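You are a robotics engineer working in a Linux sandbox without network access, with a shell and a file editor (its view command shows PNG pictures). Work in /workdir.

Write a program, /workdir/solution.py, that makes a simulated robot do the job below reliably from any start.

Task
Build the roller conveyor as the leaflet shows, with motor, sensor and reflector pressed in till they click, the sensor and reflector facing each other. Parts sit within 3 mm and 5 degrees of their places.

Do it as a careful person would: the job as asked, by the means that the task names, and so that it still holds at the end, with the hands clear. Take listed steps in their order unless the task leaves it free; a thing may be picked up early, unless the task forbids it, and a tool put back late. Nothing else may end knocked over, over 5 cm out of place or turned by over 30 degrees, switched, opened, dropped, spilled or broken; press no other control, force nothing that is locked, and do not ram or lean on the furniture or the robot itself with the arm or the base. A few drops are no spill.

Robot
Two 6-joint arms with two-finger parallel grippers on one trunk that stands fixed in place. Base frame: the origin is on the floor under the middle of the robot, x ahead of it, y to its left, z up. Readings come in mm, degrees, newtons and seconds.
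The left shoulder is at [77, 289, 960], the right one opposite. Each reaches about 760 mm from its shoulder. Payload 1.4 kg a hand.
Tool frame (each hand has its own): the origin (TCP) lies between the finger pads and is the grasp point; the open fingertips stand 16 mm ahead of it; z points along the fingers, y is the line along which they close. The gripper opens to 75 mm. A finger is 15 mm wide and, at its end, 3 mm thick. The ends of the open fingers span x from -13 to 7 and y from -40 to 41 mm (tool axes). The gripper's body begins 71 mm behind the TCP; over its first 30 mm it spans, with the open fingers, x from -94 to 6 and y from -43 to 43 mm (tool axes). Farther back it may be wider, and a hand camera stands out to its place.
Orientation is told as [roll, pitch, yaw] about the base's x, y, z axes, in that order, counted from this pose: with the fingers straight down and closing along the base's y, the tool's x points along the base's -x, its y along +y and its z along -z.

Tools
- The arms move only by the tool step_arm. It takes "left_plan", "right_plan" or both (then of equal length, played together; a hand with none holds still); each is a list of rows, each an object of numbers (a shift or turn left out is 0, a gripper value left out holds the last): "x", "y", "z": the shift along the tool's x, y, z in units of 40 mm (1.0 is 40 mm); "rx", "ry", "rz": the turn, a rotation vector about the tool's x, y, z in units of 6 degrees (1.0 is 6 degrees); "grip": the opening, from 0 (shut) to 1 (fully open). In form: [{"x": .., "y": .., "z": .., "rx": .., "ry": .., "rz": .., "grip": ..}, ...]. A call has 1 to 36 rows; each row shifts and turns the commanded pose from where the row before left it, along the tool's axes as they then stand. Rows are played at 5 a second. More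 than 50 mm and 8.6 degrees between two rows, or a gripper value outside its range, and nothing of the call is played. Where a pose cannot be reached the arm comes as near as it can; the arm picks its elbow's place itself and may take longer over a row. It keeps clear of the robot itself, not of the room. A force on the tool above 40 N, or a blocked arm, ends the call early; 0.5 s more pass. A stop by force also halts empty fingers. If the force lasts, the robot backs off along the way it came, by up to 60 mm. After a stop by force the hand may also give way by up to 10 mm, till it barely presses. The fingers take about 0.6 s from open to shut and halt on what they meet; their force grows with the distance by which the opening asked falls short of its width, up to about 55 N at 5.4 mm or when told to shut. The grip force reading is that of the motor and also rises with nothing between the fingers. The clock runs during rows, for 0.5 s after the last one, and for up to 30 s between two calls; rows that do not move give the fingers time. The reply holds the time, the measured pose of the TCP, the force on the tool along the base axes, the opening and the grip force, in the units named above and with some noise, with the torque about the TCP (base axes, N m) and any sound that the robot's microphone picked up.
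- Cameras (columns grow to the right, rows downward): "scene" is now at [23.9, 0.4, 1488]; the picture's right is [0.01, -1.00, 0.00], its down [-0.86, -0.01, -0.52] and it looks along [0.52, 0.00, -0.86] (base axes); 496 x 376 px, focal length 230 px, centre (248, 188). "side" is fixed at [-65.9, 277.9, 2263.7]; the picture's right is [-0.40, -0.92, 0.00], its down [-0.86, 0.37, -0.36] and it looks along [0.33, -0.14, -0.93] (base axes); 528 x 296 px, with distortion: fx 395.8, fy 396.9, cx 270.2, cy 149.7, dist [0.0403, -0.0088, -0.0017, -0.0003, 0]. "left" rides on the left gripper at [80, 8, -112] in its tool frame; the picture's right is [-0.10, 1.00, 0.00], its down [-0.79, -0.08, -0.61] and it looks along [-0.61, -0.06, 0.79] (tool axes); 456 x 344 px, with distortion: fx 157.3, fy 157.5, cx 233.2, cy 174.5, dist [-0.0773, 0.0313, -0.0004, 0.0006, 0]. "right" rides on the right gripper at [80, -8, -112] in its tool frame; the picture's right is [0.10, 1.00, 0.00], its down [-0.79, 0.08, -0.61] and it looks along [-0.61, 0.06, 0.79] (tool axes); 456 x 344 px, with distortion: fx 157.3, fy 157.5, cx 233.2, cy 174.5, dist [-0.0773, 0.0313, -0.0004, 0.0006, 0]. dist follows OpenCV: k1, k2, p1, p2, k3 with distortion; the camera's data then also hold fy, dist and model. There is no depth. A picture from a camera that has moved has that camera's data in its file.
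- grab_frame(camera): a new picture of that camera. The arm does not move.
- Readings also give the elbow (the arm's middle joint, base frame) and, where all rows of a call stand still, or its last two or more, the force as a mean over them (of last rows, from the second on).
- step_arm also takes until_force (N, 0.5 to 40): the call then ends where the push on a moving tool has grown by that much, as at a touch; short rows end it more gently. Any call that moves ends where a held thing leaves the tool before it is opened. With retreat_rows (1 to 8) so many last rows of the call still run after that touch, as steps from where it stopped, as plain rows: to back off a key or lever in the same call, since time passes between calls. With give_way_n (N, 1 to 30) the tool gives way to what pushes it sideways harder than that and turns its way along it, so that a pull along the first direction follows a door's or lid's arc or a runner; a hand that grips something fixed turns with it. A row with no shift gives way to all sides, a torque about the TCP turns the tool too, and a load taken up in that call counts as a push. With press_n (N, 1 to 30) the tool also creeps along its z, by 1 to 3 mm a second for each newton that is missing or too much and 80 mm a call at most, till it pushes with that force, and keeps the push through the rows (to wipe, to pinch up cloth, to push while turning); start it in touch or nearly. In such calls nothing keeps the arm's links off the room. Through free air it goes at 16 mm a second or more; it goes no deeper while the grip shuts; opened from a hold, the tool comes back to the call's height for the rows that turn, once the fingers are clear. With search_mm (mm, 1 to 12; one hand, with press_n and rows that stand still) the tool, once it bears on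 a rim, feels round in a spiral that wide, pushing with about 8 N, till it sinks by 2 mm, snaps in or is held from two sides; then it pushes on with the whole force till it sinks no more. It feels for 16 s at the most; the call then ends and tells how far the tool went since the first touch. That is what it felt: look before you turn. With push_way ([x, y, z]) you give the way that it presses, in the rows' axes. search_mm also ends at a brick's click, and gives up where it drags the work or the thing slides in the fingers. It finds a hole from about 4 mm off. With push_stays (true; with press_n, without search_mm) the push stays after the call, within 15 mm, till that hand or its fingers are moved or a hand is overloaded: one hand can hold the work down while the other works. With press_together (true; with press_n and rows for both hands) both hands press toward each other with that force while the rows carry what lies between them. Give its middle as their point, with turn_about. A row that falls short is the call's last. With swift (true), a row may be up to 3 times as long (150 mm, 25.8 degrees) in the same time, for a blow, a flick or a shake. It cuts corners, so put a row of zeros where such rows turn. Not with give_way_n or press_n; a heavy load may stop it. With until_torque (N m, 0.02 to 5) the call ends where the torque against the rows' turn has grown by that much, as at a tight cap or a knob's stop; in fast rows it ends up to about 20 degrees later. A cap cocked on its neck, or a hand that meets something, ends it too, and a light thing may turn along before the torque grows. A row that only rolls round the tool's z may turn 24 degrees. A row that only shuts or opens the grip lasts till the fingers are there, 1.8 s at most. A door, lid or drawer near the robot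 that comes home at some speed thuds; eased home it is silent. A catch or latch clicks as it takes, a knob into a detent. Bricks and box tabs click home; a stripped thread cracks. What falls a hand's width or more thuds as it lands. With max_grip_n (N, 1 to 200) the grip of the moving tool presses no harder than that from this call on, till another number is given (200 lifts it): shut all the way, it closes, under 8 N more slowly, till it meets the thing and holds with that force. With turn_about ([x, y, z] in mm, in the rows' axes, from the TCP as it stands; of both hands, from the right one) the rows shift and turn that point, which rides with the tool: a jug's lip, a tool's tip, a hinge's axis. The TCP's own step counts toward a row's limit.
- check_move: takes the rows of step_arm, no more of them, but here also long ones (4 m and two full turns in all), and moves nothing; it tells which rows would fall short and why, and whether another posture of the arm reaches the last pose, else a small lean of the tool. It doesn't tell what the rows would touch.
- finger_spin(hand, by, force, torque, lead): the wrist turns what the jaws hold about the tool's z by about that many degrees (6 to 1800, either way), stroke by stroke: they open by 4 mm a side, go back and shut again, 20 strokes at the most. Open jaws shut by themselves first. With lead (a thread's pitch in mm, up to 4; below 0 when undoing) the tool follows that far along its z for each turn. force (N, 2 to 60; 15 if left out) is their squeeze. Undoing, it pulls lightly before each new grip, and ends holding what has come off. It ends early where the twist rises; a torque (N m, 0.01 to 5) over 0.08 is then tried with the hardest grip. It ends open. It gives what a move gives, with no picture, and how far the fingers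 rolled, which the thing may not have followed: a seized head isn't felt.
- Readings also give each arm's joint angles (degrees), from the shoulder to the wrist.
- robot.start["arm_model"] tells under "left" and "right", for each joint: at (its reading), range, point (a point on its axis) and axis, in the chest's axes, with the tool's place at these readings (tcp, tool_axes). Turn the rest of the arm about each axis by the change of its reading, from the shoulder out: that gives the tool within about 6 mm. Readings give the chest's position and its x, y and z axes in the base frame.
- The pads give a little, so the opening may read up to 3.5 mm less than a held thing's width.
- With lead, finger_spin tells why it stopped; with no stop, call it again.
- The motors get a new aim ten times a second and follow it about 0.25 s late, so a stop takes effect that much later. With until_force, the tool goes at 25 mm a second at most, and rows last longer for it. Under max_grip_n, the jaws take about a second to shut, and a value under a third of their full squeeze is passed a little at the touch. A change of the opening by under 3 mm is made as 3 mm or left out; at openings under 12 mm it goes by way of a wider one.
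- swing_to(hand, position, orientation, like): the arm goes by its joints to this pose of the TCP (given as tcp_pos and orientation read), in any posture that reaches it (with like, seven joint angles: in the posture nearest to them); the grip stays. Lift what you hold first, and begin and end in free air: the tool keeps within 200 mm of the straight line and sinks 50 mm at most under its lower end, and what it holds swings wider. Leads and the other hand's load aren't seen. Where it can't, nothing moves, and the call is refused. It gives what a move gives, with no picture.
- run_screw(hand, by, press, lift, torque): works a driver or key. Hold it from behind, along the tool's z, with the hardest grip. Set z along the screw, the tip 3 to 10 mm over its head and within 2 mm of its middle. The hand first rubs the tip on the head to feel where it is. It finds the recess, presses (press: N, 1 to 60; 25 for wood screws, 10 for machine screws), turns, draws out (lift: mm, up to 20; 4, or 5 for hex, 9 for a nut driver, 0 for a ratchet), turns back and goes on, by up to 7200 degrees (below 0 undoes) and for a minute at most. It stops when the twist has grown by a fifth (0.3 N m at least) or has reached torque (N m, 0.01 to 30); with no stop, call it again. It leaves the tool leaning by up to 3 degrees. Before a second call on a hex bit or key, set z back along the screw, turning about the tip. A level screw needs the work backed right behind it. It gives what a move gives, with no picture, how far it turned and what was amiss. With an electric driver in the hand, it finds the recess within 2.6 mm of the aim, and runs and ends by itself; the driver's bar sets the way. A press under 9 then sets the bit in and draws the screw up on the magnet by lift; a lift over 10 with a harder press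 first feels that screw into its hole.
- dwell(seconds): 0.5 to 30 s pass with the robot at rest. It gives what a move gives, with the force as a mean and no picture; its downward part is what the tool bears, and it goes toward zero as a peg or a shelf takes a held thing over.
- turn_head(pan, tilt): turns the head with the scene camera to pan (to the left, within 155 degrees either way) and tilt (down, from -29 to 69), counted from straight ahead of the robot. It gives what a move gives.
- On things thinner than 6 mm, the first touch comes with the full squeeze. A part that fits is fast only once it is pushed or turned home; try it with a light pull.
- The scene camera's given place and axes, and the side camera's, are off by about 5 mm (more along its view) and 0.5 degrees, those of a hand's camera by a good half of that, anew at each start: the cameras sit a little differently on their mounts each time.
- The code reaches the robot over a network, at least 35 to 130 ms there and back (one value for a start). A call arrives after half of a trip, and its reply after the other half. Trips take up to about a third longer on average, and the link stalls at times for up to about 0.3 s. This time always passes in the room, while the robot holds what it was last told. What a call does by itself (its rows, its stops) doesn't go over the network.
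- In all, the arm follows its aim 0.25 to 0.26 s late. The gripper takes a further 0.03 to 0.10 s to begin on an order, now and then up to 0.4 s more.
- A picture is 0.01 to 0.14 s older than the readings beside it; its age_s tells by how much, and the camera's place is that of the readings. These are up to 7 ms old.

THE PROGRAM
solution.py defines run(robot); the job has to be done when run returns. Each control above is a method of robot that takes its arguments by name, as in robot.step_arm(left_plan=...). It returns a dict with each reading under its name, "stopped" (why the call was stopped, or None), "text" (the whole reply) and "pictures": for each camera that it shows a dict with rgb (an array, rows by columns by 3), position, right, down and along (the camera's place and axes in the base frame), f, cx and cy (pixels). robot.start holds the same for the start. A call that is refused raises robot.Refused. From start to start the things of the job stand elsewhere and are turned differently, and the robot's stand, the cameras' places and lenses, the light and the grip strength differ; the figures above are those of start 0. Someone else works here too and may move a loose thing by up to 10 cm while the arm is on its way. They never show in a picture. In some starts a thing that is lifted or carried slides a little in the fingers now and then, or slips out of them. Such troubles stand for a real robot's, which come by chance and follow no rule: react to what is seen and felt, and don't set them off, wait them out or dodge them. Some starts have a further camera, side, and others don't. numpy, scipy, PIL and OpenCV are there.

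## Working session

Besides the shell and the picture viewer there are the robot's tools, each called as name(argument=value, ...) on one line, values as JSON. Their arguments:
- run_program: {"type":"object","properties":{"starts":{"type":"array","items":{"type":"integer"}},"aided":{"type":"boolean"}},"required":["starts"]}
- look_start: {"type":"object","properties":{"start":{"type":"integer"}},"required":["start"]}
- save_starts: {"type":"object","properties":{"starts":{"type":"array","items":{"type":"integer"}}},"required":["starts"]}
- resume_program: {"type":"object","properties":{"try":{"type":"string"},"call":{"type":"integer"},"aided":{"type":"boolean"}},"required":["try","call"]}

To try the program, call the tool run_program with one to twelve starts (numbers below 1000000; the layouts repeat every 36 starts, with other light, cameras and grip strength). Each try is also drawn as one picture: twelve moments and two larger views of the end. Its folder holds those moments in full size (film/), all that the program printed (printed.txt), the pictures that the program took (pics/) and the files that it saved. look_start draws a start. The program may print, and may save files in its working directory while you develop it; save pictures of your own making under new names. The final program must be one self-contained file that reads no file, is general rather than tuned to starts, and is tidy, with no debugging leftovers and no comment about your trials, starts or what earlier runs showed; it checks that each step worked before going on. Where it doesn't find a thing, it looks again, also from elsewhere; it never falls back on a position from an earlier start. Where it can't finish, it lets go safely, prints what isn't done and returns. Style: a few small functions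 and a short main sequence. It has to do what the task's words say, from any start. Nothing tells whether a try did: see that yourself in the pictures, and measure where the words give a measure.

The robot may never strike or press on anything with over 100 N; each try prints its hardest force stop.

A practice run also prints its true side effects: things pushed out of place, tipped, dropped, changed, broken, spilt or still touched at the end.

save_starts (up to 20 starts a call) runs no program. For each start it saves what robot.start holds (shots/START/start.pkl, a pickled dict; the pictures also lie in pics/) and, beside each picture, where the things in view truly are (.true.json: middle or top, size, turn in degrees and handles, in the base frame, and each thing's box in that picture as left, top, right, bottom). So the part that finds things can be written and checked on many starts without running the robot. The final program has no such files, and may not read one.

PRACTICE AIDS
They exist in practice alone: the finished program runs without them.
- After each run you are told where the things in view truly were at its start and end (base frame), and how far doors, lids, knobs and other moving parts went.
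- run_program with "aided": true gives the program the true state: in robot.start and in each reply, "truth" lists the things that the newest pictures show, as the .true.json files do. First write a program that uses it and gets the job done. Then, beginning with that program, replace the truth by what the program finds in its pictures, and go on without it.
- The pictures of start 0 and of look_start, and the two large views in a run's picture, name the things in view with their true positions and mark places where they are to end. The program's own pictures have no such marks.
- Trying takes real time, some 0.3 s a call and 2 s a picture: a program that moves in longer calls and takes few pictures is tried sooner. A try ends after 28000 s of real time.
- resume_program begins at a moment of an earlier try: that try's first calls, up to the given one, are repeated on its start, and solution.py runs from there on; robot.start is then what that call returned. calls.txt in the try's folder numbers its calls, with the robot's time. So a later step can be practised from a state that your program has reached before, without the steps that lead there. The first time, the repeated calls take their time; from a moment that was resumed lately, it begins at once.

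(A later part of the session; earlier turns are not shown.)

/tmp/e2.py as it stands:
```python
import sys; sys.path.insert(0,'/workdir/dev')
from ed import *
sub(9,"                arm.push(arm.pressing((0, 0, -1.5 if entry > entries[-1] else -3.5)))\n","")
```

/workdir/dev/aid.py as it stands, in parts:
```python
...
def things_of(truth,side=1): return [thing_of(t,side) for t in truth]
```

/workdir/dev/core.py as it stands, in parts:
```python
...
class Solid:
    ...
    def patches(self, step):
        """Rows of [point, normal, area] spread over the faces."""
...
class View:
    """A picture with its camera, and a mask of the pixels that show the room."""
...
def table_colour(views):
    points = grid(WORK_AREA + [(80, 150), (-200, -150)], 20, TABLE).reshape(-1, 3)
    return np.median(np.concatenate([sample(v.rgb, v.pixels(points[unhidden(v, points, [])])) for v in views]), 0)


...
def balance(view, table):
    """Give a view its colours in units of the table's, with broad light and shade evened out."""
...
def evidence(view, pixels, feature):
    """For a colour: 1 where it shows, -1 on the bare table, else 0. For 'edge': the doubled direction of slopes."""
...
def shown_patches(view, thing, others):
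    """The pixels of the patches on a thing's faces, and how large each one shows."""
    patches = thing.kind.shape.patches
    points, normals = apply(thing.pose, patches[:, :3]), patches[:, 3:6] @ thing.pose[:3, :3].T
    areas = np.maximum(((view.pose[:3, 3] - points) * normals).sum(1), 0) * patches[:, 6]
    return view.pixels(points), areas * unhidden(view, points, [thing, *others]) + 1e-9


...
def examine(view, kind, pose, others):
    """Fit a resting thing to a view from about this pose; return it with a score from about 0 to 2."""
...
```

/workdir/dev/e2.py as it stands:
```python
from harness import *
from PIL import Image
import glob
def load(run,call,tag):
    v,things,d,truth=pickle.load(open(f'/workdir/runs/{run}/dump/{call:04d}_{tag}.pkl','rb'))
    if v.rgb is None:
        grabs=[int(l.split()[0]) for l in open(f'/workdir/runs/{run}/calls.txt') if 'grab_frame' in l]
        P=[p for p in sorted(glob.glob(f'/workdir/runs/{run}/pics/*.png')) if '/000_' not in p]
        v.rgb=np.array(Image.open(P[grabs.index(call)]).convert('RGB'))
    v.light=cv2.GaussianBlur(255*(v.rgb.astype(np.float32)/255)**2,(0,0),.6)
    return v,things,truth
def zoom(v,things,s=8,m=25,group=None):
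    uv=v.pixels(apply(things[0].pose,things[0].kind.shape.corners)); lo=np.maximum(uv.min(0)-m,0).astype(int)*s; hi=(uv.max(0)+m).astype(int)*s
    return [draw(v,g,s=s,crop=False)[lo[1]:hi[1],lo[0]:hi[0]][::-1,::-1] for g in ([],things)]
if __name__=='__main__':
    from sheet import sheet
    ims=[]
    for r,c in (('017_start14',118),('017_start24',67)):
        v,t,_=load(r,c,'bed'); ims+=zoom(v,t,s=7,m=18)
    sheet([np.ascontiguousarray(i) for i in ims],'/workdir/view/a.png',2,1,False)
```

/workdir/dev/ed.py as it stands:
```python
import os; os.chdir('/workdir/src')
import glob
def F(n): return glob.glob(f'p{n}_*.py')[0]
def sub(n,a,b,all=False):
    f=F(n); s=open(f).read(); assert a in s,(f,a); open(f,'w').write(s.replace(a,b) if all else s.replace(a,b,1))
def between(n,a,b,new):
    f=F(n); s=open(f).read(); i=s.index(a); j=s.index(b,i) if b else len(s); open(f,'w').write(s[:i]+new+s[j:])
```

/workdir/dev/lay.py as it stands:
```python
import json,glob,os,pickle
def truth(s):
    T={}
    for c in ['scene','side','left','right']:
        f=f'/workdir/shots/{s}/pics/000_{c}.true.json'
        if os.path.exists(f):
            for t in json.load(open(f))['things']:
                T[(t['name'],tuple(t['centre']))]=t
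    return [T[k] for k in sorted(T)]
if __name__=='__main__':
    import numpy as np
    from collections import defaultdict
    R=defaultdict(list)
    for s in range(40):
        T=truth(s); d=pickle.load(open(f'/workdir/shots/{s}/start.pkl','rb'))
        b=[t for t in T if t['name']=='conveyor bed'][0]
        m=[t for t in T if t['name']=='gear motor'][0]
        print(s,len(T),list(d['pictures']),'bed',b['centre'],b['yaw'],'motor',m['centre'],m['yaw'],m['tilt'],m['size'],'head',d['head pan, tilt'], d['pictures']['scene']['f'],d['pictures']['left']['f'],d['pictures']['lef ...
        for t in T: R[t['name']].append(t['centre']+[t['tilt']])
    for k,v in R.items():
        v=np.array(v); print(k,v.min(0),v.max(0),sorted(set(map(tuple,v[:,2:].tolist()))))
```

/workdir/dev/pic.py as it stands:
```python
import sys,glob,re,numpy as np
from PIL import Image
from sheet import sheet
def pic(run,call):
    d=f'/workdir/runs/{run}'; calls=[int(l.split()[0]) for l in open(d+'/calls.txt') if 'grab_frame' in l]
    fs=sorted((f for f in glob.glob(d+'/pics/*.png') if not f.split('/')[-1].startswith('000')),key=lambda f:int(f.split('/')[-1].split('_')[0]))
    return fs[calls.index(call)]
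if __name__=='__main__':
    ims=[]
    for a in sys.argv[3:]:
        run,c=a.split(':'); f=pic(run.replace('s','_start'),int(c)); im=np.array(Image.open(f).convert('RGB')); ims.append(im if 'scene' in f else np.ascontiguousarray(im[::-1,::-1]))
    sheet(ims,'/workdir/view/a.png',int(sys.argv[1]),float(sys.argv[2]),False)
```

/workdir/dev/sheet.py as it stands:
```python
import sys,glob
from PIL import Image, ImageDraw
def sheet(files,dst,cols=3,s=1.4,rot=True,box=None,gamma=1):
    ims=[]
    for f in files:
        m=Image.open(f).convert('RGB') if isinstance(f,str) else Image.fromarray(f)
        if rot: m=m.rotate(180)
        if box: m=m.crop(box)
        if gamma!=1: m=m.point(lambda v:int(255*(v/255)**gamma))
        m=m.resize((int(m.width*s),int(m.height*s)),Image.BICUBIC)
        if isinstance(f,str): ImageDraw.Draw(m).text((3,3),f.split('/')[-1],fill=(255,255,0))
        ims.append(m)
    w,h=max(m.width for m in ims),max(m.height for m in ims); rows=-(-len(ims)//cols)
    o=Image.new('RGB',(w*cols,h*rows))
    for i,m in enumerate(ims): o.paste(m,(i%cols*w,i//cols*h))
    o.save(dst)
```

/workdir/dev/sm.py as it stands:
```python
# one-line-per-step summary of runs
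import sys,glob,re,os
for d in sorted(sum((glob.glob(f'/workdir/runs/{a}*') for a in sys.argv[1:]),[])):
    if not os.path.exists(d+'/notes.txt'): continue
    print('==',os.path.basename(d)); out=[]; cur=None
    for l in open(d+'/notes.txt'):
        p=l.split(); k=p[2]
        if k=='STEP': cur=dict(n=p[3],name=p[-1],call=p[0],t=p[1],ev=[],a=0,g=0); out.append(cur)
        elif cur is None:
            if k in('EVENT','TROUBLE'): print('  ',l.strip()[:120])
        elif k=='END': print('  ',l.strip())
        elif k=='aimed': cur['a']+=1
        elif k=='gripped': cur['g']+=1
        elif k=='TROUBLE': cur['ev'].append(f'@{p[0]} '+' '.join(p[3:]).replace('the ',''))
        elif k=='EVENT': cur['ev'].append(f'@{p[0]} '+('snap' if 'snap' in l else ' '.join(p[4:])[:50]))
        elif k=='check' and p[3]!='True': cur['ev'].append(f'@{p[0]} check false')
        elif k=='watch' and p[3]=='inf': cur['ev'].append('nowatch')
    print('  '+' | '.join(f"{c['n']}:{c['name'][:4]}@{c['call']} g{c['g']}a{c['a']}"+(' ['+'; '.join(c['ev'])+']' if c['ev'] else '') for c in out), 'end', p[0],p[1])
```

run_program(starts=[7,13,24,25,26,28,29,30,32,33,34,35], aided=true)

```text
start 7: the program ran to its end; ended at 1814 s after 1116 calls; force stops 0; side effects: none; picture: runs/030_start7/film.png
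truly, at the start (base frame, mm): conveyor bed middle [468.0, 194.0, 752.0], turned -2.0 degrees; side frame middle [499.0, 461.0, 775.0], turned -89.0 degrees; guide rail middle [412.0, 429.0, 748.0], turned 88.0 degrees; side frame middle [694.0, 501.0, 775.0], turned -176.0 degrees; guide rail middle [306.0, 535.0, 748.0], turned 100.0 degrees; drive roller middle [329.0, -168.0, 751.0], turned -4.0 degrees; steel roller middle [279.0, -96.0, 751.0], turned -7.0 degrees; steel roller middle [639.0, -360.0, 751.0], turned 25.0 degrees; steel roller middle [530.0, -338.0, 751.0], turned -139.0 degrees; steel roller middle [668.0, -237.0, 751.0], turned -161.0 degrees; end stop middle [544.0, -228.0, 770.0], turned -104.0 degrees; gear motor middle [351.0, 20.0, 754.0], turned 142.0 degrees; light sensor middle [575.0, -79.0, 800.0], turned -112.0 degrees; reflector middle [550.0, -139.0, 800.0], turned -112.0 degrees; roller cradle middle [415.0, -145.0, 746.0], turned -90.0 degrees
truly, at the end (base frame, mm): conveyor bed middle [462.0, 196.0, 752.0], turned 0.0 degrees; side frame middle [462.0, 254.0, 786.0], turned 180.0 degrees; guide rail middle [462.0, 242.0, 817.0], turned 0.0 degrees; side frame middle [461.0, 138.0, 786.0], turned 0.0 degrees; guide rail middle [461.0, 149.0, 817.0], turned 0.0 degrees; drive roller middle [382.0, 195.0, 796.0], turned -1.0 degrees; steel roller middle [422.0, 197.0, 796.0], turned -1.0 degrees; steel roller middle [502.0, 197.0, 796.0], turned 180.0 degrees; steel roller middle [462.0, 196.0, 796.0], turned -1.0 degrees; steel roller middle [541.0, 196.0, 796.0], turned -1.0 degrees; end stop middle [568.0, 196.0, 807.0], turned 179.0 degrees; gear motor middle [382.0, 204.0, 768.0], turned 0.0 degrees; light sensor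 middle [501.0, 108.0, 803.0], turned 0.0 degrees; reflector middle [502.0, 284.0, 803.0], turned 0.0 degrees
built 150

start 13: the program ran to its end; ended at 1839 s after 1034 calls; force stops 0; side effects: none; picture: runs/030_start13/film.png
truly, at the start (base frame, mm): conveyor bed middle [274.0, 180.0, 752.0], turned -93.0 degrees; side frame middle [390.0, 471.0, 775.0], turned -86.0 degrees; guide rail middle [284.0, 453.0, 748.0], turned 72.0 degrees; side frame middle [596.0, 495.0, 775.0], turned -170.0 degrees; guide rail middle [211.0, 534.0, 748.0], turned 94.0 degrees; drive roller middle [221.0, -46.0, 751.0], turned 163.0 degrees; steel roller middle [634.0, -211.0, 751.0], turned -103.0 degrees; steel roller middle [322.0, -346.0, 751.0], turned 60.0 degrees; steel roller middle [504.0, 22.0, 751.0], turned 47.0 degrees; steel roller middle [628.0, -127.0, 751.0], turned 76.0 degrees; end stop middle [496.0, -281.0, 770.0], turned -113.0 degrees; gear motor middle [480.0, 130.0, 754.0], turned -53.0 degrees; light sensor middle [466.0, -112.0, 800.0], turned -99.0 degrees; reflector middle [455.0, -176.0, 800.0], turned -99.0 degrees; roller cradle middle [315.0, -145.0, 746.0], turned -90.0 degrees; conveyor leaflet middle [670.0, 151.0, 873.0], turned -92.0 degrees
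truly, at the end (base frame, mm): conveyor bed middle [274.0, 180.0, 752.0], turned -93.0 degrees; side frame middle [332.0, 176.0, 786.0], turned 87.0 degrees; guide rail middle [227.0, 183.0, 817.0], turned -93.0 degrees; side frame middle [216.0, 183.0, 786.0], turned -93.0 degrees; guide rail middle [320.0, 177.0, 817.0], turned -93.0 degrees; drive roller middle [279.0, 259.0, 796.0], turned -93.0 degrees; steel roller middle [274.0, 140.0, 796.0], turned -93.0 degrees; steel roller middle [276.0, 220.0, 796.0], turned 87.0 degrees; steel roller middle [275.0, 179.0, 796.0], turned 87.0 degrees; steel roller middle [270.0, 100.0, 796.0], turned -94.0 degrees; end stop middle [269.0, 74.0, 807.0], turned -93.0 degrees; gear motor middle [286.0, 259.0, 768.0], turned -93.0 degrees; light sensor middle [185.0, 144.0, 803.0], turned -93.0 degrees; reflector middle [360.0, 136.0, 803.0], turned -93.0 degrees
built 201

start 24: the program ran to its end; ended at 1520 s after 932 calls; force stops 0; side effects: none; picture: runs/030_start24/film.png
truly, at the start (base frame, mm): conveyor bed middle [517.0, 199.0, 752.0], turned -86.0 degrees; side frame middle [445.0, 500.0, 775.0], turned -100.0 degrees; guide rail middle [340.0, 426.0, 748.0], turned 76.0 degrees; side frame middle [624.0, 504.0, 775.0], turned 20.0 degrees; guide rail middle [327.0, 223.0, 748.0], turned -74.0 degrees; drive roller middle [328.0, 46.0, 751.0], turned 177.0 degrees; steel roller middle [391.0, -260.0, 759.0], turned -80.0 degrees; steel roller middle [710.0, -179.0, 751.0], turned -77.0 degrees; steel roller middle [466.0, -135.0, 751.0], turned 176.0 degrees; steel roller middle [284.0, 56.0, 751.0], turned -3.0 degrees; end stop middle [625.0, -266.0, 770.0], turned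 -74.0 degrees; gear motor middle [591.0, 16.0, 757.0], turned -84.0 degrees; light sensor middle [539.0, -123.0, 800.0], turned -93.0 degrees; reflector middle [535.0, -188.0, 800.0], turned -93.0 degrees; roller cradle middle [376.0, -172.0, 746.0], turned -80.0 degrees; post stand middle [537.0, -156.0, 749.0], turned -93.0 degrees
truly, at the end (base frame, mm): conveyor bed middle [517.0, 199.0, 752.0], turned -86.0 degrees; side frame middle [574.0, 204.0, 786.0], turned 94.0 degrees; guide rail middle [471.0, 195.0, 817.0], turned -86.0 degrees; side frame middle [459.0, 195.0, 786.0], turned -86.0 degrees; guide rail middle [563.0, 203.0, 817.0], turned 95.0 degrees; drive roller middle [510.0, 279.0, 796.0], turned -86.0 degrees; steel roller middle [520.0, 160.0, 796.0], turned 94.0 degrees; steel roller middle [523.0, 119.0, 796.0], turned -86.0 degrees; steel roller middle [517.0, 199.0, 796.0], turned -85.0 degrees; steel roller middle [514.0, 239.0, 796.0], turned 94.0 degrees; end stop middle [524.0, 94.0, 807.0], turned -86.0 degrees; gear motor middle [519.0, 279.0, 768.0], turned -86.0 degrees; light sensor middle [433.0, 153.0, 803.0], turned -86.0 degrees; reflector middle [608.0, 166.0, 803.0], turned -88.0 degrees
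built 116

start 25: the program ran to its end; ended at 1212 s after 689 calls; force stops 0; side effects: none; picture: runs/030_start25/film.png
truly, at the start (base frame, mm): conveyor bed middle [457.0, 45.0, 752.0], turned -12.0 degrees; side frame middle [488.0, 326.0, 775.0], turned -89.0 degrees; guide rail middle [316.0, 415.0, 748.0], turned -92.0 degrees; side frame middle [612.0, 375.0, 775.0], turned -68.0 degrees; guide rail middle [404.0, 298.0, 748.0], turned 66.0 degrees; drive roller middle [402.0, -284.0, 759.0], turned -91.0 degrees; steel roller middle [585.0, -389.0, 751.0], turned -84.0 degrees; steel roller middle [347.0, -430.0, 751.0], turned -44.0 degrees; steel roller middle [599.0, -438.0, 751.0], turned -85.0 degrees; steel roller middle [301.0, -298.0, 751.0], turned -178.0 degrees; end stop middle [630.0, -344.0, 770.0], turned -85.0 degrees; gear motor middle [661.0, -289.0, 754.0], turned 37.0 degrees; light sensor middle [521.0, -207.0, 800.0], turned -91.0 degrees; reflector middle [519.0, -272.0, 800.0], turned -91.0 degrees; roller cradle middle [403.0, -238.0, 746.0], turned -91.0 degrees; post stand middle [520.0, -239.0, 749.0], turned -91.0 degrees
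truly, at the end (base frame, mm): conveyor bed middle [457.0, 45.0, 752.0], turned -12.0 degrees; side frame middle [468.0, 102.0, 786.0], turned 168.0 degrees; guide rail middle [446.0, 0.0, 817.0], turned 168.0 degrees; side frame middle [444.0, -12.0, 786.0], turned -12.0 degrees; guide rail middle [466.0, 90.0, 817.0], turned -12.0 degrees; drive roller middle [378.0, 61.0, 796.0], turned -12.0 degrees; steel roller middle [534.0, 27.0, 796.0], turned -12.0 degrees; steel roller middle [417.0, 52.0, 796.0], turned -12.0 degrees; steel roller middle [494.0, 35.0, 796.0], turned -12.0 degrees; steel roller middle [456.0, 43.0, 796.0], turned -12.0 degrees; end stop middle [559.0, 22.0, 807.0], turned -12.0 degrees; gear motor middle [380.0, 69.0, 768.0], turned -12.0 degrees; light sensor middle [493.0, -232.0, 759.0], turned -83.0 degrees; reflector middle [500.0, -298.0, 757.0], turned -84.0 degrees; post stand middle [443.0, -272.0, 749.0], turned -84.0 degrees; roller cradle middle [378.0, -244.0, 746.0], turned -86.0 degrees
not finished: 11 too many troubles

start 26: the program ran to its end; ended at 2421 s after 1649 calls; force stops 0; side effects: conv stop is still touched; picture: runs/030_start26/film.png
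truly, at the start (base frame, mm): conveyor bed middle [341.0, 115.0, 752.0], turned 151.0 degrees; side frame middle [388.0, 446.0, 775.0], turned -85.0 degrees; guide rail middle [226.0, 436.0, 748.0], turned -71.0 degrees; side frame middle [569.0, 485.0, 775.0], turned -33.0 degrees; guide rail middle [315.0, 408.0, 748.0], turned -93.0 degrees; drive roller middle [341.0, -239.0, 759.0], turned -85.0 degrees; steel roller middle [437.0, -421.0, 751.0], turned -22.0 degrees; steel roller middle [330.0, -107.0, 759.0], turned -85.0 degrees; steel roller middle [204.0, -210.0, 751.0], turned 34.0 degrees; steel roller middle [337.0, -195.0, 759.0], turned -85.0 degrees; end stop middle [463.0, -324.0, 770.0], turned -111.0 degrees; gear motor middle [222.0, -107.0, 754.0], turned -155.0 degrees; light sensor middle [534.0, -168.0, 800.0], turned -86.0 degrees; reflector middle [538.0, -233.0, 800.0], turned -86.0 degrees; roller cradle middle [337.0, -193.0, 746.0], turned -85.0 degrees; post stand middle [536.0, -201.0, 749.0], turned -86.0 degrees
truly, at the end (base frame, mm): conveyor bed middle [341.0, 115.0, 752.0], turned 151.0 degrees; side frame middle [313.0, 64.0, 786.0], turned -29.0 degrees; guide rail middle [363.0, 152.0, 817.0], turned 151.0 degrees; side frame middle [369.0, 163.0, 787.0], turned 151.0 degrees; guide rail middle [319.0, 74.0, 817.0], turned 151.0 degrees; drive roller middle [411.0, 75.0, 796.0], turned -30.0 degrees; steel roller middle [376.0, 94.0, 796.0], turned -30.0 degrees; steel roller middle [341.0, 113.0, 796.0], turned 151.0 degrees; steel roller middle [306.0, 132.0, 796.0], turned 151.0 degrees; steel roller middle [271.0, 152.0, 796.0], turned -29.0 degrees; end stop middle [246.0, 167.0, 854.0], turned 155.0 degrees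; gear motor middle [407.0, 69.0, 768.0], turned 151.0 degrees; light sensor middle [534.0, -168.0, 800.0], turned -86.0 degrees; reflector middle [538.0, -233.0, 800.0], turned -86.0 degrees; roller cradle middle [337.0, -196.0, 746.0], turned -85.0 degrees; conveyor leaflet middle [645.0, 126.0, 873.0], turned -88.0 degrees
not finished: 10 too many troubles

start 28: the program ran to its end; ended at 1870 s after 802 calls; force stops 0; side effects: none; picture: runs/030_start28/film.png
truly, at the start (base frame, mm): conveyor bed middle [490.0, 15.0, 752.0], turned 177.0 degrees; side frame middle [595.0, 355.0, 775.0], turned -73.0 degrees; guide rail middle [420.0, 355.0, 748.0], turned -92.0 degrees; side frame middle [362.0, 323.0, 775.0], turned -87.0 degrees; guide rail middle [497.0, 354.0, 748.0], turned 76.0 degrees; drive roller middle [568.0, -441.0, 751.0], turned -99.0 degrees; steel roller middle [470.0, -320.0, 759.0], turned -100.0 degrees; steel roller middle [374.0, -197.0, 751.0], turned 4.0 degrees; steel roller middle [719.0, -264.0, 751.0], turned -72.0 degrees; steel roller middle [485.0, -233.0, 759.0], turned -100.0 degrees; end stop middle [640.0, -369.0, 770.0], turned -85.0 degrees; gear motor middle [534.0, 184.0, 754.0], turned -124.0 degrees; light sensor middle [596.0, -189.0, 800.0], turned -83.0 degrees; reflector middle [604.0, -254.0, 800.0], turned -83.0 degrees; roller cradle middle [485.0, -232.0, 746.0], turned -100.0 degrees; post stand middle [600.0, -222.0, 749.0], turned -83.0 degrees
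truly, at the end (base frame, mm): conveyor bed middle [490.0, 15.0, 752.0], turned 177.0 degrees; side frame middle [532.0, 76.0, 774.0], turned -153.0 degrees; guide rail middle [420.0, 355.0, 748.0], turned -92.0 degrees; side frame middle [486.0, -42.0, 786.0], turned -3.0 degrees; guide rail middle [497.0, 354.0, 748.0], turned 76.0 degrees; drive roller middle [568.0, -441.0, 751.0], turned -99.0 degrees; steel roller middle [470.0, -320.0, 759.0], turned -100.0 degrees; steel roller middle [374.0, -197.0, 751.0], turned 4.0 degrees; steel roller middle [719.0, -264.0, 751.0], turned -72.0 degrees; steel roller middle [485.0, -233.0, 759.0], turned -100.0 degrees; end stop middle [640.0, -369.0, 770.0], turned -85.0 degrees; gear motor middle [570.0, 3.0, 768.0], turned 177.0 degrees; light sensor middle [596.0, -189.0, 800.0], turned -83.0 degrees; reflector middle [604.0, -254.0, 800.0], turned -83.0 degrees; conveyor leaflet middle [785.0, 59.0, 873.0], turned -93.0 degrees; roller cradle middle [485.0, -232.0, 746.0], turned -100.0 degrees
not finished: 2 too many troubles

start 29: the program ran to its end; ended at 1269 s after 755 calls; force stops 0; side effects: none; picture: runs/030_start29/film.png
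truly, at the start (base frame, mm): conveyor bed middle [418.0, 132.0, 752.0], turned -85.0 degrees; side frame middle [444.0, 482.0, 775.0], turned -96.0 degrees; guide rail middle [279.0, 391.0, 748.0], turned -72.0 degrees; side frame middle [670.0, 388.0, 775.0], turned 24.0 degrees; guide rail middle [357.0, 410.0, 748.0], turned -78.0 degrees; drive roller middle [363.0, -204.0, 759.0], turned -94.0 degrees; steel roller middle [359.0, -248.0, 759.0], turned -94.0 degrees; steel roller middle [284.0, -113.0, 751.0], turned 1.0 degrees; steel roller middle [544.0, -346.0, 751.0], turned 101.0 degrees; steel roller middle [237.0, 58.0, 751.0], turned -165.0 degrees; end stop middle [408.0, -347.0, 770.0], turned -100.0 degrees; gear motor middle [235.0, -165.0, 754.0], turned -73.0 degrees; light sensor middle [484.0, -101.0, 800.0], turned -79.0 degrees; reflector middle [496.0, -165.0, 800.0], turned -79.0 degrees; conveyor leaflet middle [699.0, 74.0, 873.0], turned -84.0 degrees; roller cradle middle [366.0, -159.0, 746.0], turned -94.0 degrees
truly, at the end (base frame, mm): conveyor bed middle [418.0, 132.0, 752.0], turned -85.0 degrees; side frame middle [475.0, 136.0, 786.0], turned 95.0 degrees; guide rail middle [372.0, 127.0, 817.0], turned 95.0 degrees; side frame middle [360.0, 126.0, 786.0], turned -85.0 degrees; guide rail middle [463.0, 135.0, 817.0], turned 95.0 degrees; drive roller middle [411.0, 211.0, 796.0], turned -85.0 degrees; steel roller middle [423.0, 51.0, 796.0], turned -85.0 degrees; steel roller middle [417.0, 131.0, 796.0], turned 95.0 degrees; steel roller middle [420.0, 92.0, 796.0], turned 95.0 degrees; steel roller middle [414.0, 171.0, 796.0], turned -85.0 degrees; end stop middle [427.0, 26.0, 807.0], turned -85.0 degrees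; gear motor middle [419.0, 212.0, 768.0], turned -85.0 degrees; light sensor middle [334.0, 84.0, 803.0], turned -85.0 degrees; reflector middle [509.0, 99.0, 803.0], turned -86.0 degrees
built 94

start 30: the program ran to its end; ended at 1981 s after 943 calls; force stops 0; side effects: none; picture: runs/030_start30/film.png
truly, at the start (base frame, mm): conveyor bed middle [369.0, 29.0, 752.0], turned -92.0 degrees; side frame middle [387.0, 465.0, 775.0], turned 98.0 degrees; guide rail middle [219.0, 295.0, 748.0], turned -96.0 degrees; side frame middle [515.0, 460.0, 775.0], turned 99.0 degrees; guide rail middle [302.0, 421.0, 748.0], turned -85.0 degrees; drive roller middle [610.0, -232.0, 751.0], turned 27.0 degrees; steel roller middle [329.0, -426.0, 751.0], turned -69.0 degrees; steel roller middle [196.0, -218.0, 751.0], turned 165.0 degrees; steel roller middle [203.0, 85.0, 751.0], turned 163.0 degrees; steel roller middle [557.0, -441.0, 751.0], turned -90.0 degrees; end stop middle [594.0, -336.0, 770.0], turned -61.0 degrees; gear motor middle [204.0, -66.0, 754.0], turned -29.0 degrees; light sensor middle [423.0, -218.0, 800.0], turned -102.0 degrees; reflector middle [409.0, -281.0, 800.0], turned -102.0 degrees; roller cradle middle [315.0, -245.0, 746.0], turned -90.0 degrees; post stand middle [416.0, -250.0, 749.0], turned -102.0 degrees
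truly, at the end (base frame, mm): conveyor bed middle [369.0, 29.0, 752.0], turned -92.0 degrees; side frame middle [311.0, 32.0, 786.0], turned -92.0 degrees; guide rail middle [219.0, 295.0, 748.0], turned -96.0 degrees; side frame middle [427.0, 27.0, 786.0], turned 88.0 degrees; guide rail middle [302.0, 421.0, 748.0], turned -85.0 degrees; drive roller middle [372.0, 109.0, 796.0], turned 88.0 degrees; steel roller middle [369.0, 70.0, 796.0], turned -92.0 degrees; steel roller middle [366.0, -10.0, 796.0], turned -92.0 degrees; steel roller middle [177.0, 79.0, 751.0], turned -17.0 degrees; steel roller middle [367.0, 30.0, 796.0], turned -92.0 degrees; end stop middle [594.0, -336.0, 770.0], turned -61.0 degrees; gear motor middle [380.0, 109.0, 768.0], turned -92.0 degrees; light sensor middle [423.0, -218.0, 800.0], turned -102.0 degrees; reflector middle [409.0, -281.0, 800.0], turned -102.0 degrees; roller cradle middle [315.0, -245.0, 746.0], turned -90.0 degrees; post stand middle [416.0, -250.0, 749.0], turned -102.0 degrees
not finished: 7 too many troubles

start 32: the program ran to its end; ended at 1532 s after 953 calls; force stops 0; side effects: none; picture: runs/030_start32/film.png
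truly, at the start (base frame, mm): conveyor bed middle [431.0, 158.0, 752.0], turned -86.0 degrees; side frame middle [432.0, 489.0, 775.0], turned -92.0 degrees; guide rail middle [259.0, 256.0, 748.0], turned -73.0 degrees; side frame middle [668.0, 569.0, 775.0], turned -111.0 degrees; guide rail middle [346.0, 466.0, 748.0], turned -96.0 degrees; drive roller middle [259.0, -163.0, 751.0], turned -22.0 degrees; steel roller middle [481.0, -341.0, 751.0], turned 141.0 degrees; steel roller middle [375.0, -41.0, 759.0], turned -87.0 degrees; steel roller middle [377.0, -85.0, 759.0], turned -87.0 degrees; steel roller middle [614.0, -138.0, 751.0], turned -173.0 degrees; end stop middle [552.0, -247.0, 770.0], turned -68.0 degrees; gear motor middle [250.0, 88.0, 754.0], turned -74.0 degrees; light sensor middle [523.0, -83.0, 800.0], turned -97.0 degrees; reflector middle [514.0, -148.0, 800.0], turned -97.0 degrees; roller cradle middle [379.0, -127.0, 746.0], turned -87.0 degrees; post stand middle [518.0, -115.0, 749.0], turned -97.0 degrees
truly, at the end (base frame, mm): conveyor bed middle [431.0, 158.0, 752.0], turned -86.0 degrees; side frame middle [488.0, 163.0, 786.0], turned 94.0 degrees; guide rail middle [384.0, 156.0, 817.0], turned -86.0 degrees; side frame middle [373.0, 154.0, 786.0], turned -86.0 degrees; guide rail middle [476.0, 161.0, 817.0], turned 94.0 degrees; drive roller middle [424.0, 239.0, 796.0], turned 94.0 degrees; steel roller middle [432.0, 159.0, 796.0], turned 94.0 degrees; steel roller middle [427.0, 198.0, 796.0], turned -86.0 degrees; steel roller middle [435.0, 79.0, 796.0], turned 94.0 degrees; steel roller middle [433.0, 119.0, 796.0], turned 94.0 degrees; end stop middle [437.0, 53.0, 807.0], turned -86.0 degrees; gear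 motor middle [433.0, 239.0, 768.0], turned -86.0 degrees; light sensor middle [347.0, 112.0, 803.0], turned -86.0 degrees; reflector middle [521.0, 125.0, 803.0], turned -86.0 degrees
built 144

start 33: the program ran to its end; ended at 1366 s after 811 calls; force stops 0; side effects: none; picture: runs/030_start33/film.png
truly, at the start (base frame, mm): conveyor bed middle [406.0, 57.0, 752.0], turned 155.0 degrees; side frame middle [445.0, 354.0, 775.0], turned 93.0 degrees; guide rail middle [284.0, 468.0, 748.0], turned 111.0 degrees; side frame middle [545.0, 402.0, 775.0], turned -81.0 degrees; guide rail middle [357.0, 412.0, 748.0], turned -87.0 degrees; drive roller middle [386.0, -291.0, 759.0], turned -81.0 degrees; steel roller middle [549.0, -405.0, 751.0], turned 101.0 degrees; steel roller middle [586.0, -221.0, 751.0], turned -176.0 degrees; steel roller middle [415.0, -457.0, 751.0], turned -160.0 degrees; steel roller middle [270.0, -317.0, 751.0], turned 150.0 degrees; end stop middle [505.0, -354.0, 770.0], turned -84.0 degrees; gear motor middle [476.0, -135.0, 754.0], turned 22.0 degrees; light sensor middle [506.0, -228.0, 800.0], turned -85.0 degrees; reflector middle [511.0, -293.0, 800.0], turned -85.0 degrees; roller cradle middle [379.0, -246.0, 746.0], turned -81.0 degrees; post stand middle [508.0, -261.0, 749.0], turned -85.0 degrees
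truly, at the end (base frame, mm): conveyor bed middle [406.0, 57.0, 752.0], turned 155.0 degrees; side frame middle [380.0, 5.0, 786.0], turned -25.0 degrees; guide rail middle [425.0, 99.0, 817.0], turned -25.0 degrees; side frame middle [430.0, 110.0, 786.0], turned 155.0 degrees; guide rail middle [385.0, 15.0, 817.0], turned 155.0 degrees; drive roller middle [478.0, 24.0, 796.0], turned -25.0 degrees; steel roller middle [369.0, 73.0, 796.0], turned 155.0 degrees; steel roller middle [332.0, 91.0, 796.0], turned 155.0 degrees; steel roller middle [441.0, 39.0, 796.0], turned -25.0 degrees; steel roller middle [405.0, 56.0, 796.0], turned 154.0 degrees; end stop middle [309.0, 102.0, 807.0], turned -25.0 degrees; gear motor middle [474.0, 16.0, 768.0], turned 154.0 degrees; light sensor middle [407.0, 153.0, 803.0], turned 155.0 degrees; reflector middle [332.0, -5.0, 803.0], turned 155.0 degrees; roller cradle middle [379.0, -246.0, 746.0], turned -81.0 degrees
built 128

start 34: the program ran to its end; ended at 1635 s after 1051 calls; force stops 0; side effects: none; picture: runs/030_start34/film.png
truly, at the start (base frame, mm): conveyor bed middle [389.0, -1.0, 752.0], turned 159.0 degrees; side frame middle [422.0, 292.0, 775.0], turned -92.0 degrees; guide rail middle [281.0, 438.0, 748.0], turned 123.0 degrees; side frame middle [557.0, 336.0, 775.0], turned 137.0 degrees; guide rail middle [375.0, 301.0, 748.0], turned -91.0 degrees; drive roller middle [347.0, -331.0, 759.0], turned -89.0 degrees; steel roller middle [496.0, -499.0, 751.0], turned -61.0 degrees; steel roller middle [247.0, -286.0, 751.0], turned -20.0 degrees; steel roller middle [345.0, -243.0, 759.0], turned -89.0 degrees; steel roller middle [373.0, -484.0, 751.0], turned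 79.0 degrees; end stop middle [565.0, -421.0, 770.0], turned -88.0 degrees; gear motor middle [552.0, -180.0, 757.0], turned -89.0 degrees; light sensor middle [578.0, -278.0, 800.0], turned -66.0 degrees; reflector middle [604.0, -338.0, 800.0], turned -66.0 degrees; roller cradle middle [346.0, -286.0, 746.0], turned -89.0 degrees; post stand middle [591.0, -308.0, 749.0], turned -66.0 degrees
truly, at the end (base frame, mm): conveyor bed middle [390.0, 0.0, 752.0], turned 159.0 degrees; side frame middle [368.0, -54.0, 786.0], turned -21.0 degrees; guide rail middle [406.0, 43.0, 817.0], turned 159.0 degrees; side frame middle [410.0, 54.0, 786.0], turned 159.0 degrees; guide rail middle [373.0, -43.0, 817.0], turned 159.0 degrees; drive roller middle [464.0, -28.0, 796.0], turned -22.0 degrees; steel roller middle [389.0, -1.0, 796.0], turned -21.0 degrees; steel roller middle [352.0, 13.0, 796.0], turned -21.0 degrees; steel roller middle [314.0, 27.0, 796.0], turned -21.0 degrees; steel roller middle [427.0, -14.0, 796.0], turned 159.0 degrees; end stop middle [290.0, 38.0, 807.0], turned -21.0 degrees; gear motor middle [461.0, -37.0, 768.0], turned 159.0 degrees; light sensor middle [384.0, 95.0, 803.0], turned 159.0 degrees; reflector middle [320.0, -68.0, 803.0], turned 159.0 degrees; roller cradle middle [346.0, -288.0, 746.0], turned -89.0 degrees
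built 143

start 35: the program ran to its end; ended at 1539 s after 925 calls; force stops 0; side effects: none; picture: runs/030_start35/film.png
truly, at the start (base frame, mm): conveyor bed middle [485.0, -55.0, 752.0], turned -92.0 degrees; side frame middle [479.0, 239.0, 775.0], turned -90.0 degrees; guide rail middle [353.0, 294.0, 748.0], turned -67.0 degrees; side frame middle [629.0, 374.0, 775.0], turned -25.0 degrees; guide rail middle [305.0, 58.0, 748.0], turned 87.0 degrees; drive roller middle [292.0, -419.0, 751.0], turned 168.0 degrees; steel roller middle [668.0, -355.0, 751.0], turned 3.0 degrees; steel roller middle [387.0, -293.0, 759.0], turned -84.0 degrees; steel roller middle [691.0, -463.0, 751.0], turned -127.0 degrees; steel roller middle [279.0, -151.0, 751.0], turned -4.0 degrees; end stop middle [552.0, -475.0, 770.0], turned -76.0 degrees; gear motor middle [563.0, -230.0, 757.0], turned -90.0 degrees; light sensor middle [550.0, -292.0, 800.0], turned -86.0 degrees; reflector middle [554.0, -357.0, 800.0], turned -86.0 degrees; roller cradle middle [396.0, -379.0, 746.0], turned -84.0 degrees; post stand middle [551.0, -325.0, 749.0], turned -86.0 degrees
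truly, at the end (base frame, mm): conveyor bed middle [481.0, -56.0, 752.0], turned -90.0 degrees; side frame middle [539.0, -57.0, 786.0], turned 90.0 degrees; guide rail middle [434.0, -56.0, 817.0], turned -90.0 degrees; side frame middle [423.0, -56.0, 786.0], turned -90.0 degrees; guide rail middle [527.0, -57.0, 817.0], turned 90.0 degrees; drive roller middle [482.0, -16.0, 796.0], turned -90.0 degrees; steel roller middle [483.0, 24.0, 796.0], turned 90.0 degrees; steel roller middle [480.0, -97.0, 796.0], turned -90.0 degrees; steel roller middle [481.0, -137.0, 796.0], turned -90.0 degrees; steel roller middle [481.0, -57.0, 796.0], turned -90.0 degrees; end stop middle [479.0, -163.0, 807.0], turned -90.0 degrees; gear motor middle [489.0, 24.0, 768.0], turned -91.0 degrees; light sensor middle [394.0, -96.0, 803.0], turned -90.0 degrees; reflector middle [569.0, -96.0, 803.0], turned -90.0 degrees; roller cradle middle [396.0, -380.0, 746.0], turned -84.0 degrees
built 99
```

```bash
cd /workdir/dev; python sm.py 030 | grep -v END | sed -e 's/ g1a[12] |/ |/g; s/\[@[0-9]* snap\]//g' | cut -c1-900
```

```text
== 030_start13
   20 61s EVENT step_arm [left hand out of reach, approached as far as the arm can: row 29 (row 29: the arm would meet the 
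  0:moto@68 g3a1  | 1:fram@178 g1a2 [@184 side frame is not where it was] | 2:fram@247 g3a4 [nowatch; nowatch; nowatch; nowatch; @313 [right hand out of reach, approached as far as the; @314 right arm was held up; nowatch; nowatch; @343 [right hand out of reach, approached as far as the; @344 right arm was held up; nowatch; nowatch] | 3:roll@395 | 4:roll@463 | 5:roll@515 | 6:roll@574 g2a4 | 7:roll@703 g2a2 [@744 steel roller is not where it was] | 8:rail@789 | 9:rail@828 | 10:stop@869 | 11:sens@918 g2a1  | 12:refl@983 g1a1  end 1034 1838s
== 030_start24
  0:moto@67 g2a1 [@109 [stopped in row 7 (left hand): the held thing left; @109 left arm was held up; @150 snap] | 1:fram@154 g2a2 [@166 [stopped in row 7 (left hand): the held thing left; @166 left arm was held up] | 2:fram@236 | 3:roll@280 | 4:roll@331 g1a2 [@341 steel roller is not where it was; @359 steel roller is not where it was] | 5:roll@418 g1a3 | 6:roll@517 g2a2 | 7:roll@605 | 8:rail@666 | 9:rail@716 | 10:stop@753 | 11:sens@805 g1a1  | 12:refl@855 g2a1  end 932 1520s
== 030_start25
  0:moto@64 g2a1  | 1:fram@156 | 2:fram@213 | 3:roll@259 | 4:roll@308 | 5:roll@367 | 6:roll@421 | 7:roll@466 | 8:rail@504 | 9:rail@541 | 10:stop@581 | 11:sens@636 g0a0 [@642 no way to grasp sensor; @651 no way to grasp sensor; @660 no way to grasp sensor; @671 no way to grasp sensor; @680 no way to grasp sensor; @689 no way to grasp sensor] end 689 1212s
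== 030_start26
  0:moto@65 g3a1  | 1:fram@178 | 2:fram@235 | 3:roll@288 g1a6 | 4:roll@434 g1a4 | 5:roll@563 g1a8 | 6:roll@717 g2a2 | 7:roll@792 | 8:rail@846 | 9:rail@884 g1a1 [@895 guide rail is not where it was] | 10:stop@935 g3a29 [nowatch; nowatch; nowatch; nowatch; nowatch; nowatch; nowatch; nowatch; @1014 end stop does not go in; nowatch; nowatch; nowatch; nowatch; nowatch; nowatch; nowatch; nowatch; @1091 end stop does not go in; @1230 [stopped in row 5 (left hand): the arm was blocked; @1230 left arm was held up; @1355 [stopped in row 3 (left hand): the arm was blocked; @1355 left arm was held up; @1534 end stop does not go in; @1649 end stop does not go in] end 1649 2421s
== 030_start28
  0:moto@68 g3a1  | 1:fram@207 | 2:fram@256 g1a0 [@275 [stopped in row 30 (left hand): the held thing lef; @275 left arm was held up; @374 not found: side frame; @485 not found: side frame; @588 not found: side frame; @694 not found: side frame; @802 not found: side frame] end 802 1870s
== 030_start29
  0:moto@68 g2a1  | 1:fram@165 | 2:fram@213 | 3:roll@257 | 4:roll@330 | 5:roll@377 | 6:roll@427 | 7:roll@480 | 8:rail@523 | 9:rail@564 | 10:stop@604 | 11:sens@660 g1a1  | 12:refl@695 g1a1  end 755 1269s
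== 030_start30
  0:moto@68 g3a1  | 1:fram@196 g1a4 | 2:fram@288 | 3:roll@332 | 4:roll@376 | 5:roll@425 | 6:roll@468 g3a6 [@487 [stopped in row 9 (left hand): the held thing left; @487 left arm was held up; @599 not found: steel roller; @701 not found: steel roller] | 7:roll@875 g0a0 [@885 [left hand out of reach, approached as far as the ; @886 left arm was held up; @897 no way to grasp steel roller; @911 [left hand out of reach, approached as far as the ; @912 left arm was held up; @923 no way to grasp steel roller; @933 no way to grasp steel roller; @943 no way to grasp steel roller] end 943 1981s
== 030_start32
  0:moto@68 g2a1  | 1:fram@164 | 2:fram@218 g2a1 | 3:roll@288 | 4:roll@335 | 5:roll@381 | 6:roll@434 | 7:roll@480 g2a11 [@632 steel roller does not go in] | 8:rail@714 | 9:rail@754 | 10:stop@813 | 11:sens@867 g1a1  | 12:refl@908 g1a1  end 953 1532s
== 030_start33
  0:moto@69 g2a1  | 1:fram@157 | 2:fram@215 g1a1 [@223 side frame is not where it was] | 3:roll@268 | 4:roll@318 g1a3 | 5:roll@408 | 6:roll@458 | 7:roll@505 | 8:rail@562 | 9:rail@604 | 10:stop@649 | 11:sens@701 g2a1  | 12:refl@767 g1a1  end 811 1366s
== 030_start34
  0:moto@69 g2a2 [@108 [heard: thud stopped in row 6 (right hand): the he; @108 right arm was held up; @179 snap] | 1:fram@183 g1a2 [@192 side frame is not where it was] | 2:fram@244 | 3:roll@283 | 4:roll@336 | 5:roll@389 g2a18 [@515 steel roller does not go in; @665 steel roller does not go in] | 6:roll@732 | 7:roll@790 | 8:rail@833 | 9:rail@869 | 10:stop@909 | 11:sens@959 g1a1  | 12:refl@1011 g1a1  end 1051 1634s
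== 030_start35
  0:moto@64 g1a7 [@144 [stopped in row 6 (right hand): the arm was blocke; @145 [stopped in row 6 (right hand): the arm was blocke; @203 [stopped in row 6 (right hand): the arm was blocke; @245 [stopped in row 5 (right hand): the arm was blocke; @248 motor does not go in; @289 [stopped in row 5 (right hand): the arm was blocke; @342 snap] | 1:fram@346 | 2:fram@398 | 3:roll@442 | 4:roll@492 | 5:roll@559 | 6:roll@619 | 7:roll@660 | 8:rail@709 | 9:rail@748 | 10:stop@785 | 11:sens@842 g1a1  | 12:refl@881 g1a1  end 925 1539s
== 030_start7
  0:moto@67 g2a1  | 1:fram@174 g1a4 | 2:fram@251 g2a1 | 3:roll@315 | 4:roll@358 | 5:roll@413 g1a6 | 6:roll@558 g1a5 [@640 bed is not where it was] | 7:roll@692 g1a4 | 8:rail@814 | 9:rail@850 | 10:stop@889 g2a2 [@903 [stopped in row 5 (left hand): the arm was blocked; @903 left arm was held up] | 11:sens@1001 g1a1  | 12:refl@1050 g2a1  end 1116 1814s
```

```bash
cd /workdir/runs; grep -E "roller" 030_start35/notes.txt | awk '$1<520' | grep -v -E "twins" | cut -c1-120 | head -50; grep -E "check" 030_start35/notes.txt | sed -n 4,6p
```

```text
4 5s find steel roller 0.80 0.95 [278.2 -158.5 751.0] off [-0.8 -7.5 -0.0]
4 5s find steel roller 0.80 0.94 [687.7 -470.7 751.4] off [-3.3 -7.7 0.4]
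4 5s find steel roller 0.80 0.89 [385.7 -301.1 758.9] off [-1.3 -8.1 -0.1]
4 5s find steel roller 0.80 0.81 [288.6 -427.3 751.4] off [-98.4 -134.3 -7.6]
4 5s find drive roller 0.80 0.39 [526.6 -325.0 758.9] off [234.6 94.0 7.9]
4 5s find drive roller 0.65 0.39 [526.6 -325.0 758.9] off [234.6 94.0 7.9]
66 134s find drive roller 0.80 0.38 [526.6 -325.2 758.9] off [234.6 93.8 7.9]
66 134s find drive roller 0.65 0.38 [526.6 -325.2 758.9] off [234.6 93.8 7.9]
69 140s find drive roller 0.70 0.38 [526.6 -325.2 758.9] off [234.6 93.8 7.9]
69 140s find drive roller 0.55 0.38 [526.6 -325.2 758.9] off [234.6 93.8 7.9]
72 145s find drive roller 0.70 0.42 [667.3 -360.9 751.3] off [375.3 58.1 0.3]
72 145s find drive roller 0.55 0.42 [667.3 -360.9 751.3] off [375.3 58.1 0.3]
75 150s find drive roller 0.70 0.44 [667.6 -361.8 751.3] off [375.6 57.2 0.3]
75 150s find drive roller 0.55 0.44 [667.6 -361.8 751.3] off [375.6 57.2 0.3]
78 156s find drive roller 0.70 0.38 [526.6 -325.2 758.9] off [234.6 93.8 7.9]
78 156s find drive roller 0.55 0.38 [526.6 -325.2 758.9] off [234.6 93.8 7.9]
83 169s refresh steel roller 1.00 0.76 2.86 off [-2.6 -5.4 -0.3]
83 169s refresh steel roller 0.88 0.91 2.51 off [-1.2 -5.9 -0.2]
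83 169s spot [276.4 -156.4 750.7] steel roller 1
83 169s find drive roller 0.70 0.38 [526.7 -333.3 759.1] off [234.7 85.7 8.1]
83 169s find drive roller 0.55 0.38 [526.7 -333.3 759.1] off [234.7 85.7 8.1]
86 175s find drive roller 0.70 0.56 [668.9 -362.5 750.9] off [376.9 56.5 -0.1]
86 175s find drive roller 0.55 0.56 [668.9 -362.5 750.9] off [376.9 56.5 -0.1]
89 181s refresh drive roller 1.00 0.61 2.96 off [376.2 55.4 0.1]
89 181s refresh steel roller 1.00 0.91 4.57 off [-0.1 -10.7 0.1]
89 181s spot [668.2 -363.6 751.1] drive roller 1
92 188s refresh steel roller 0.88 0.75 0.98 off [-1.3 -6.2 -0.5]
95 192s refresh steel roller 1.00 0.62 2.67 off [-98.9 -132.3 -6.6]
95 192s refresh steel roller 0.88 0.80 1.12 off [-1.2 -6.6 -0.1]
95 192s spot [288.1 -425.3 752.4] steel roller 1
101 204s refresh steel roller 0.87 0.74 1.37 off [0.5 -11.7 0.7]
442 788s STEP 3 drive roller
448 807s refresh drive roller 1.00 0.66 2.02 off [374.9 56.2 0.9]
448 807s take drive roller 11.98 right 20 62.00
451 822s refresh drive roller 1.00 0.51 4.07 off [374.4 52.4 0.3]
451 822s refresh steel roller 1.00 0.90 4.17 off [-2.5 -14.3 0.4]
492 869s STEP 4 steel roller
498 888s refresh steel roller 1.00 0.71 1.05 off [-99.1 -132.3 -5.7]
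498 888s take steel roller 0.19 right 16 42.00
501 896s refresh steel roller 1.00 0.75 1.90 off [-98.0 -131.3 -6.3]
492 869s check True 0.57 0 [0.6 -0.1 0.2 -0.1 0.1 -0.6] true [363.0 -189.0 -0.3] err [-443.1 189.9 45.5]
559 960s check True 0.66 0 [-0.8 0.6 0.1 0.8 -0.7 0.4] true [-80.0 1.0 44.7] err [39.1 -1.6 0.4]
619 1042s check True 0.67 0 [0.2 1.0 -2.3 0.3 -0.2 0.7] true [0.0 -1.0 44.7] err [-1.2 1.2 -2.0]
```

```bash
cd /workdir/dev; cat > gr1.py <<'EOF'
from e2 import *
from lay import truth as T
def green(v,t,others):
    px,ar=shown_patches(v,t,others); c=t.kind.shape.colours; body=np.abs(t.kind.shape.patches[:,0])<40
    return evidence(v,px[body],'green')@ar[body]/(ar[body].sum()+1)
R={}
for f in sorted(glob.glob('/workdir/runs/0[23][90]*/dump/*_close.pkl'))[::2]:
    v,th,truth=load(f.split('/')[3],int(f.split('/')[-1][:4]),'close')
    if th[0].kind in(ROLLER,DRIVE_ROLLER):
        balance(v,table_colour([v]))
        t=min(things_of(truth),key=lambda t:norm(t.middle-th[0].middle))
        R.setdefault(('hand',t.kind.name),[]).append(green(v,th[0],[]))
for s in range(40):
    d=pickle.load(open(f'../shots/{s}/start.pkl','rb')); v=View(d['pictures']['scene']); balance(v,table_colour([v])); th=things_of(T(s))
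    for t in th:
        if t.kind in(ROLLER,DRIVE_ROLLER):
            o=[x for x in th if x is not t]; x,sc=examine(v,t.kind,t.pose,o)
            if sc>.45: R.setdefault(('scene',t.kind.name),[]).append(green(v,x,o))
for k,v in R.items(): print(k,len(v),np.percentile(v,[0,3,10,50,90,97,100]).round(2))
EOF
python gr1.py; cd ../runs; grep -E "refresh (sensor|reflector|stand)|STEP|take" 030_start25/notes.txt | awk '$1>440 && $1<650' | cut -c1-110
```

```text
('hand', 'drive roller') 24 [0.28 0.3  0.41 0.62 0.83 0.92 0.93]
('hand', 'steel roller') 97 [nan nan nan nan nan nan nan]
('hand', 'motor') 1 [-0.22 -0.22 -0.22 -0.22 -0.22 -0.22 -0.22]
('scene', 'drive roller') 37 [0.28 0.31 0.69 0.74 0.83 0.84 0.85]
('scene', 'steel roller') 153 [-0.24 -0.1  -0.    0.03  0.05  0.07  0.1 ]
466 805s STEP 7 steel roller
471 820s take steel roller 4.43 right 21 42.00
504 874s STEP 8 guide rail
509 888s take guide rail 1.32 left 5 34.00
541 930s STEP 9 guide rail
546 944s take guide rail 1.36 left 5 34.00
581 998s STEP 10 end stop
586 1014s take end stop 2.34 right 0 31.00
636 1075s STEP 11 sensor
642 1090s refresh sensor 0.85 0.65 38.55 off [-0.4 -9.1 -40.3]
642 1090s refresh reflector 0.85 0.70 14.86 off [-1.8 -11.9 -38.4]
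642 1090s take sensor inf left 0 None
numpy/_core/fromnumeric.py:3860: RuntimeWarning: Mean of empty slice.
  return _methods._mean(a, axis=axis, dtype=dtype,
numpy/_core/_methods.py:136: RuntimeWarning: invalid value encountered in divide
  ret = um.true_divide(
/workdir/dev/core.py:1144: RuntimeWarning: invalid value encountered in divide
  off = ((r - b + 1j * (g - (r + b) / 2)) / total - hue) * np.exp(-1j * np.angle(hue))
```

```bash
cd /workdir/dev; grep grab ../runs/030_start25/calls.txt | awk '$1>465 && $1<645{printf "%s ", $1}'; echo; awk '$1>=581 && $1<=603' ../runs/030_start25/trace.txt | cut -c1-150; python pic.py 3 1 030s25:471 030s25:586 030s25:589 030s25:593 030s25:596 030s25:642
```

```text
466 471 473 475 477 480 484 485 487 489 491 493 496 497 498 499 503 504 509 512 514 516 519 523 524 526 528 530 533 534 535 536 540 541 546 549 551 553 556 561 562 564 566 568 570 573 574 575 576 580 581 586 589 591 593 596 600 601 603 605 607 609 611 613 615 617 619 621 623 625 628 629 630 631 635 636 642 
582 l 35 q 61.00 13.16 -1.95 -12.74 0.54 -2.37 lag 0.52 -1.20 0.78 0.35 -0.71 -0.45 bias 0.01 -0.00 -0.22 0.05 -0.00 -0.01 F [3.9, 3.8, 0.9] w 22.9
584 r 25 q -2.87 54.09 -38.84 -46.97 -2.37 -4.48 lag -0.75 1.56 -1.35 -0.65 -0.48 -0.56 bias 0.00 0.00 0.00 0.00 0.00 0.00 F [-10.0, 0.4, -1.3] w 75.0
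587 r 17 q -5.90 39.83 0.61 -89.14 6.77 3.74 lag -0.67 -1.85 1.01 -1.24 0.94 0.76 bias 0.00 0.00 0.00 0.00 0.00 0.00 F [6.5, 0.5, -0.6] w 30.7
590 r 7 q -6.05 43.32 2.95 -95.25 7.10 3.82 lag -0.54 1.37 0.64 -0.82 0.61 0.53 bias 0.00 0.00 0.00 0.00 0.00 0.00 F [-0.1, 1.1, 2.9] w 30.7
592 r 7 q -6.08 47.33 3.70 -99.72 6.96 3.73 lag -0.54 1.34 0.81 -1.24 -0.50 0.06 bias -0.03 0.02 -0.03 -0.08 0.00 0.01 F [-0.1, 0.5, 2.6] w 30.7
594 r 2 q -6.10 47.36 3.67 -99.71 6.94 3.80 lag -0.52 1.30 0.85 -1.25 -0.48 -0.01 bias -0.03 0.02 0.03 -0.38 0.04 0.01 F [-0.3, 0.1, 3.2] w 11.2
595 r 7 q -6.10 42.55 2.31 -92.84 6.93 3.71 lag -0.03 -2.01 -1.20 0.80 0.05 0.11 bias -0.03 0.02 0.03 -0.38 0.04 0.01 F [0.1, -0.7, -3.8] w 11.2
597 r 35 q 25.05 54.91 -35.69 -52.99 36.01 37.40 lag 0.57 1.50 0.23 -0.98 1.06 0.54 bias -0.01 -0.05 -0.04 -0.01 0.01 0.00 F [1.0, -0.5, 0.7] w 11.2
598 l 31 q -44.06 0.64 33.65 -86.74 23.83 15.97 lag -0.44 -1.21 0.91 -1.10 0.62 0.65 bias 0.00 0.00 0.00 0.00 0.00 0.00 F [2.7, -2.8, -0.1] w 75.0
602 r 5 q 25.07 55.90 -35.45 -54.81 36.17 37.49 lag 0.04 1.32 0.61 -1.19 1.17 0.75 bias 0.04 0.04 -0.04 -0.12 0.22 0.02 F [0.1, 0.2, 2.1] w 11.2
```

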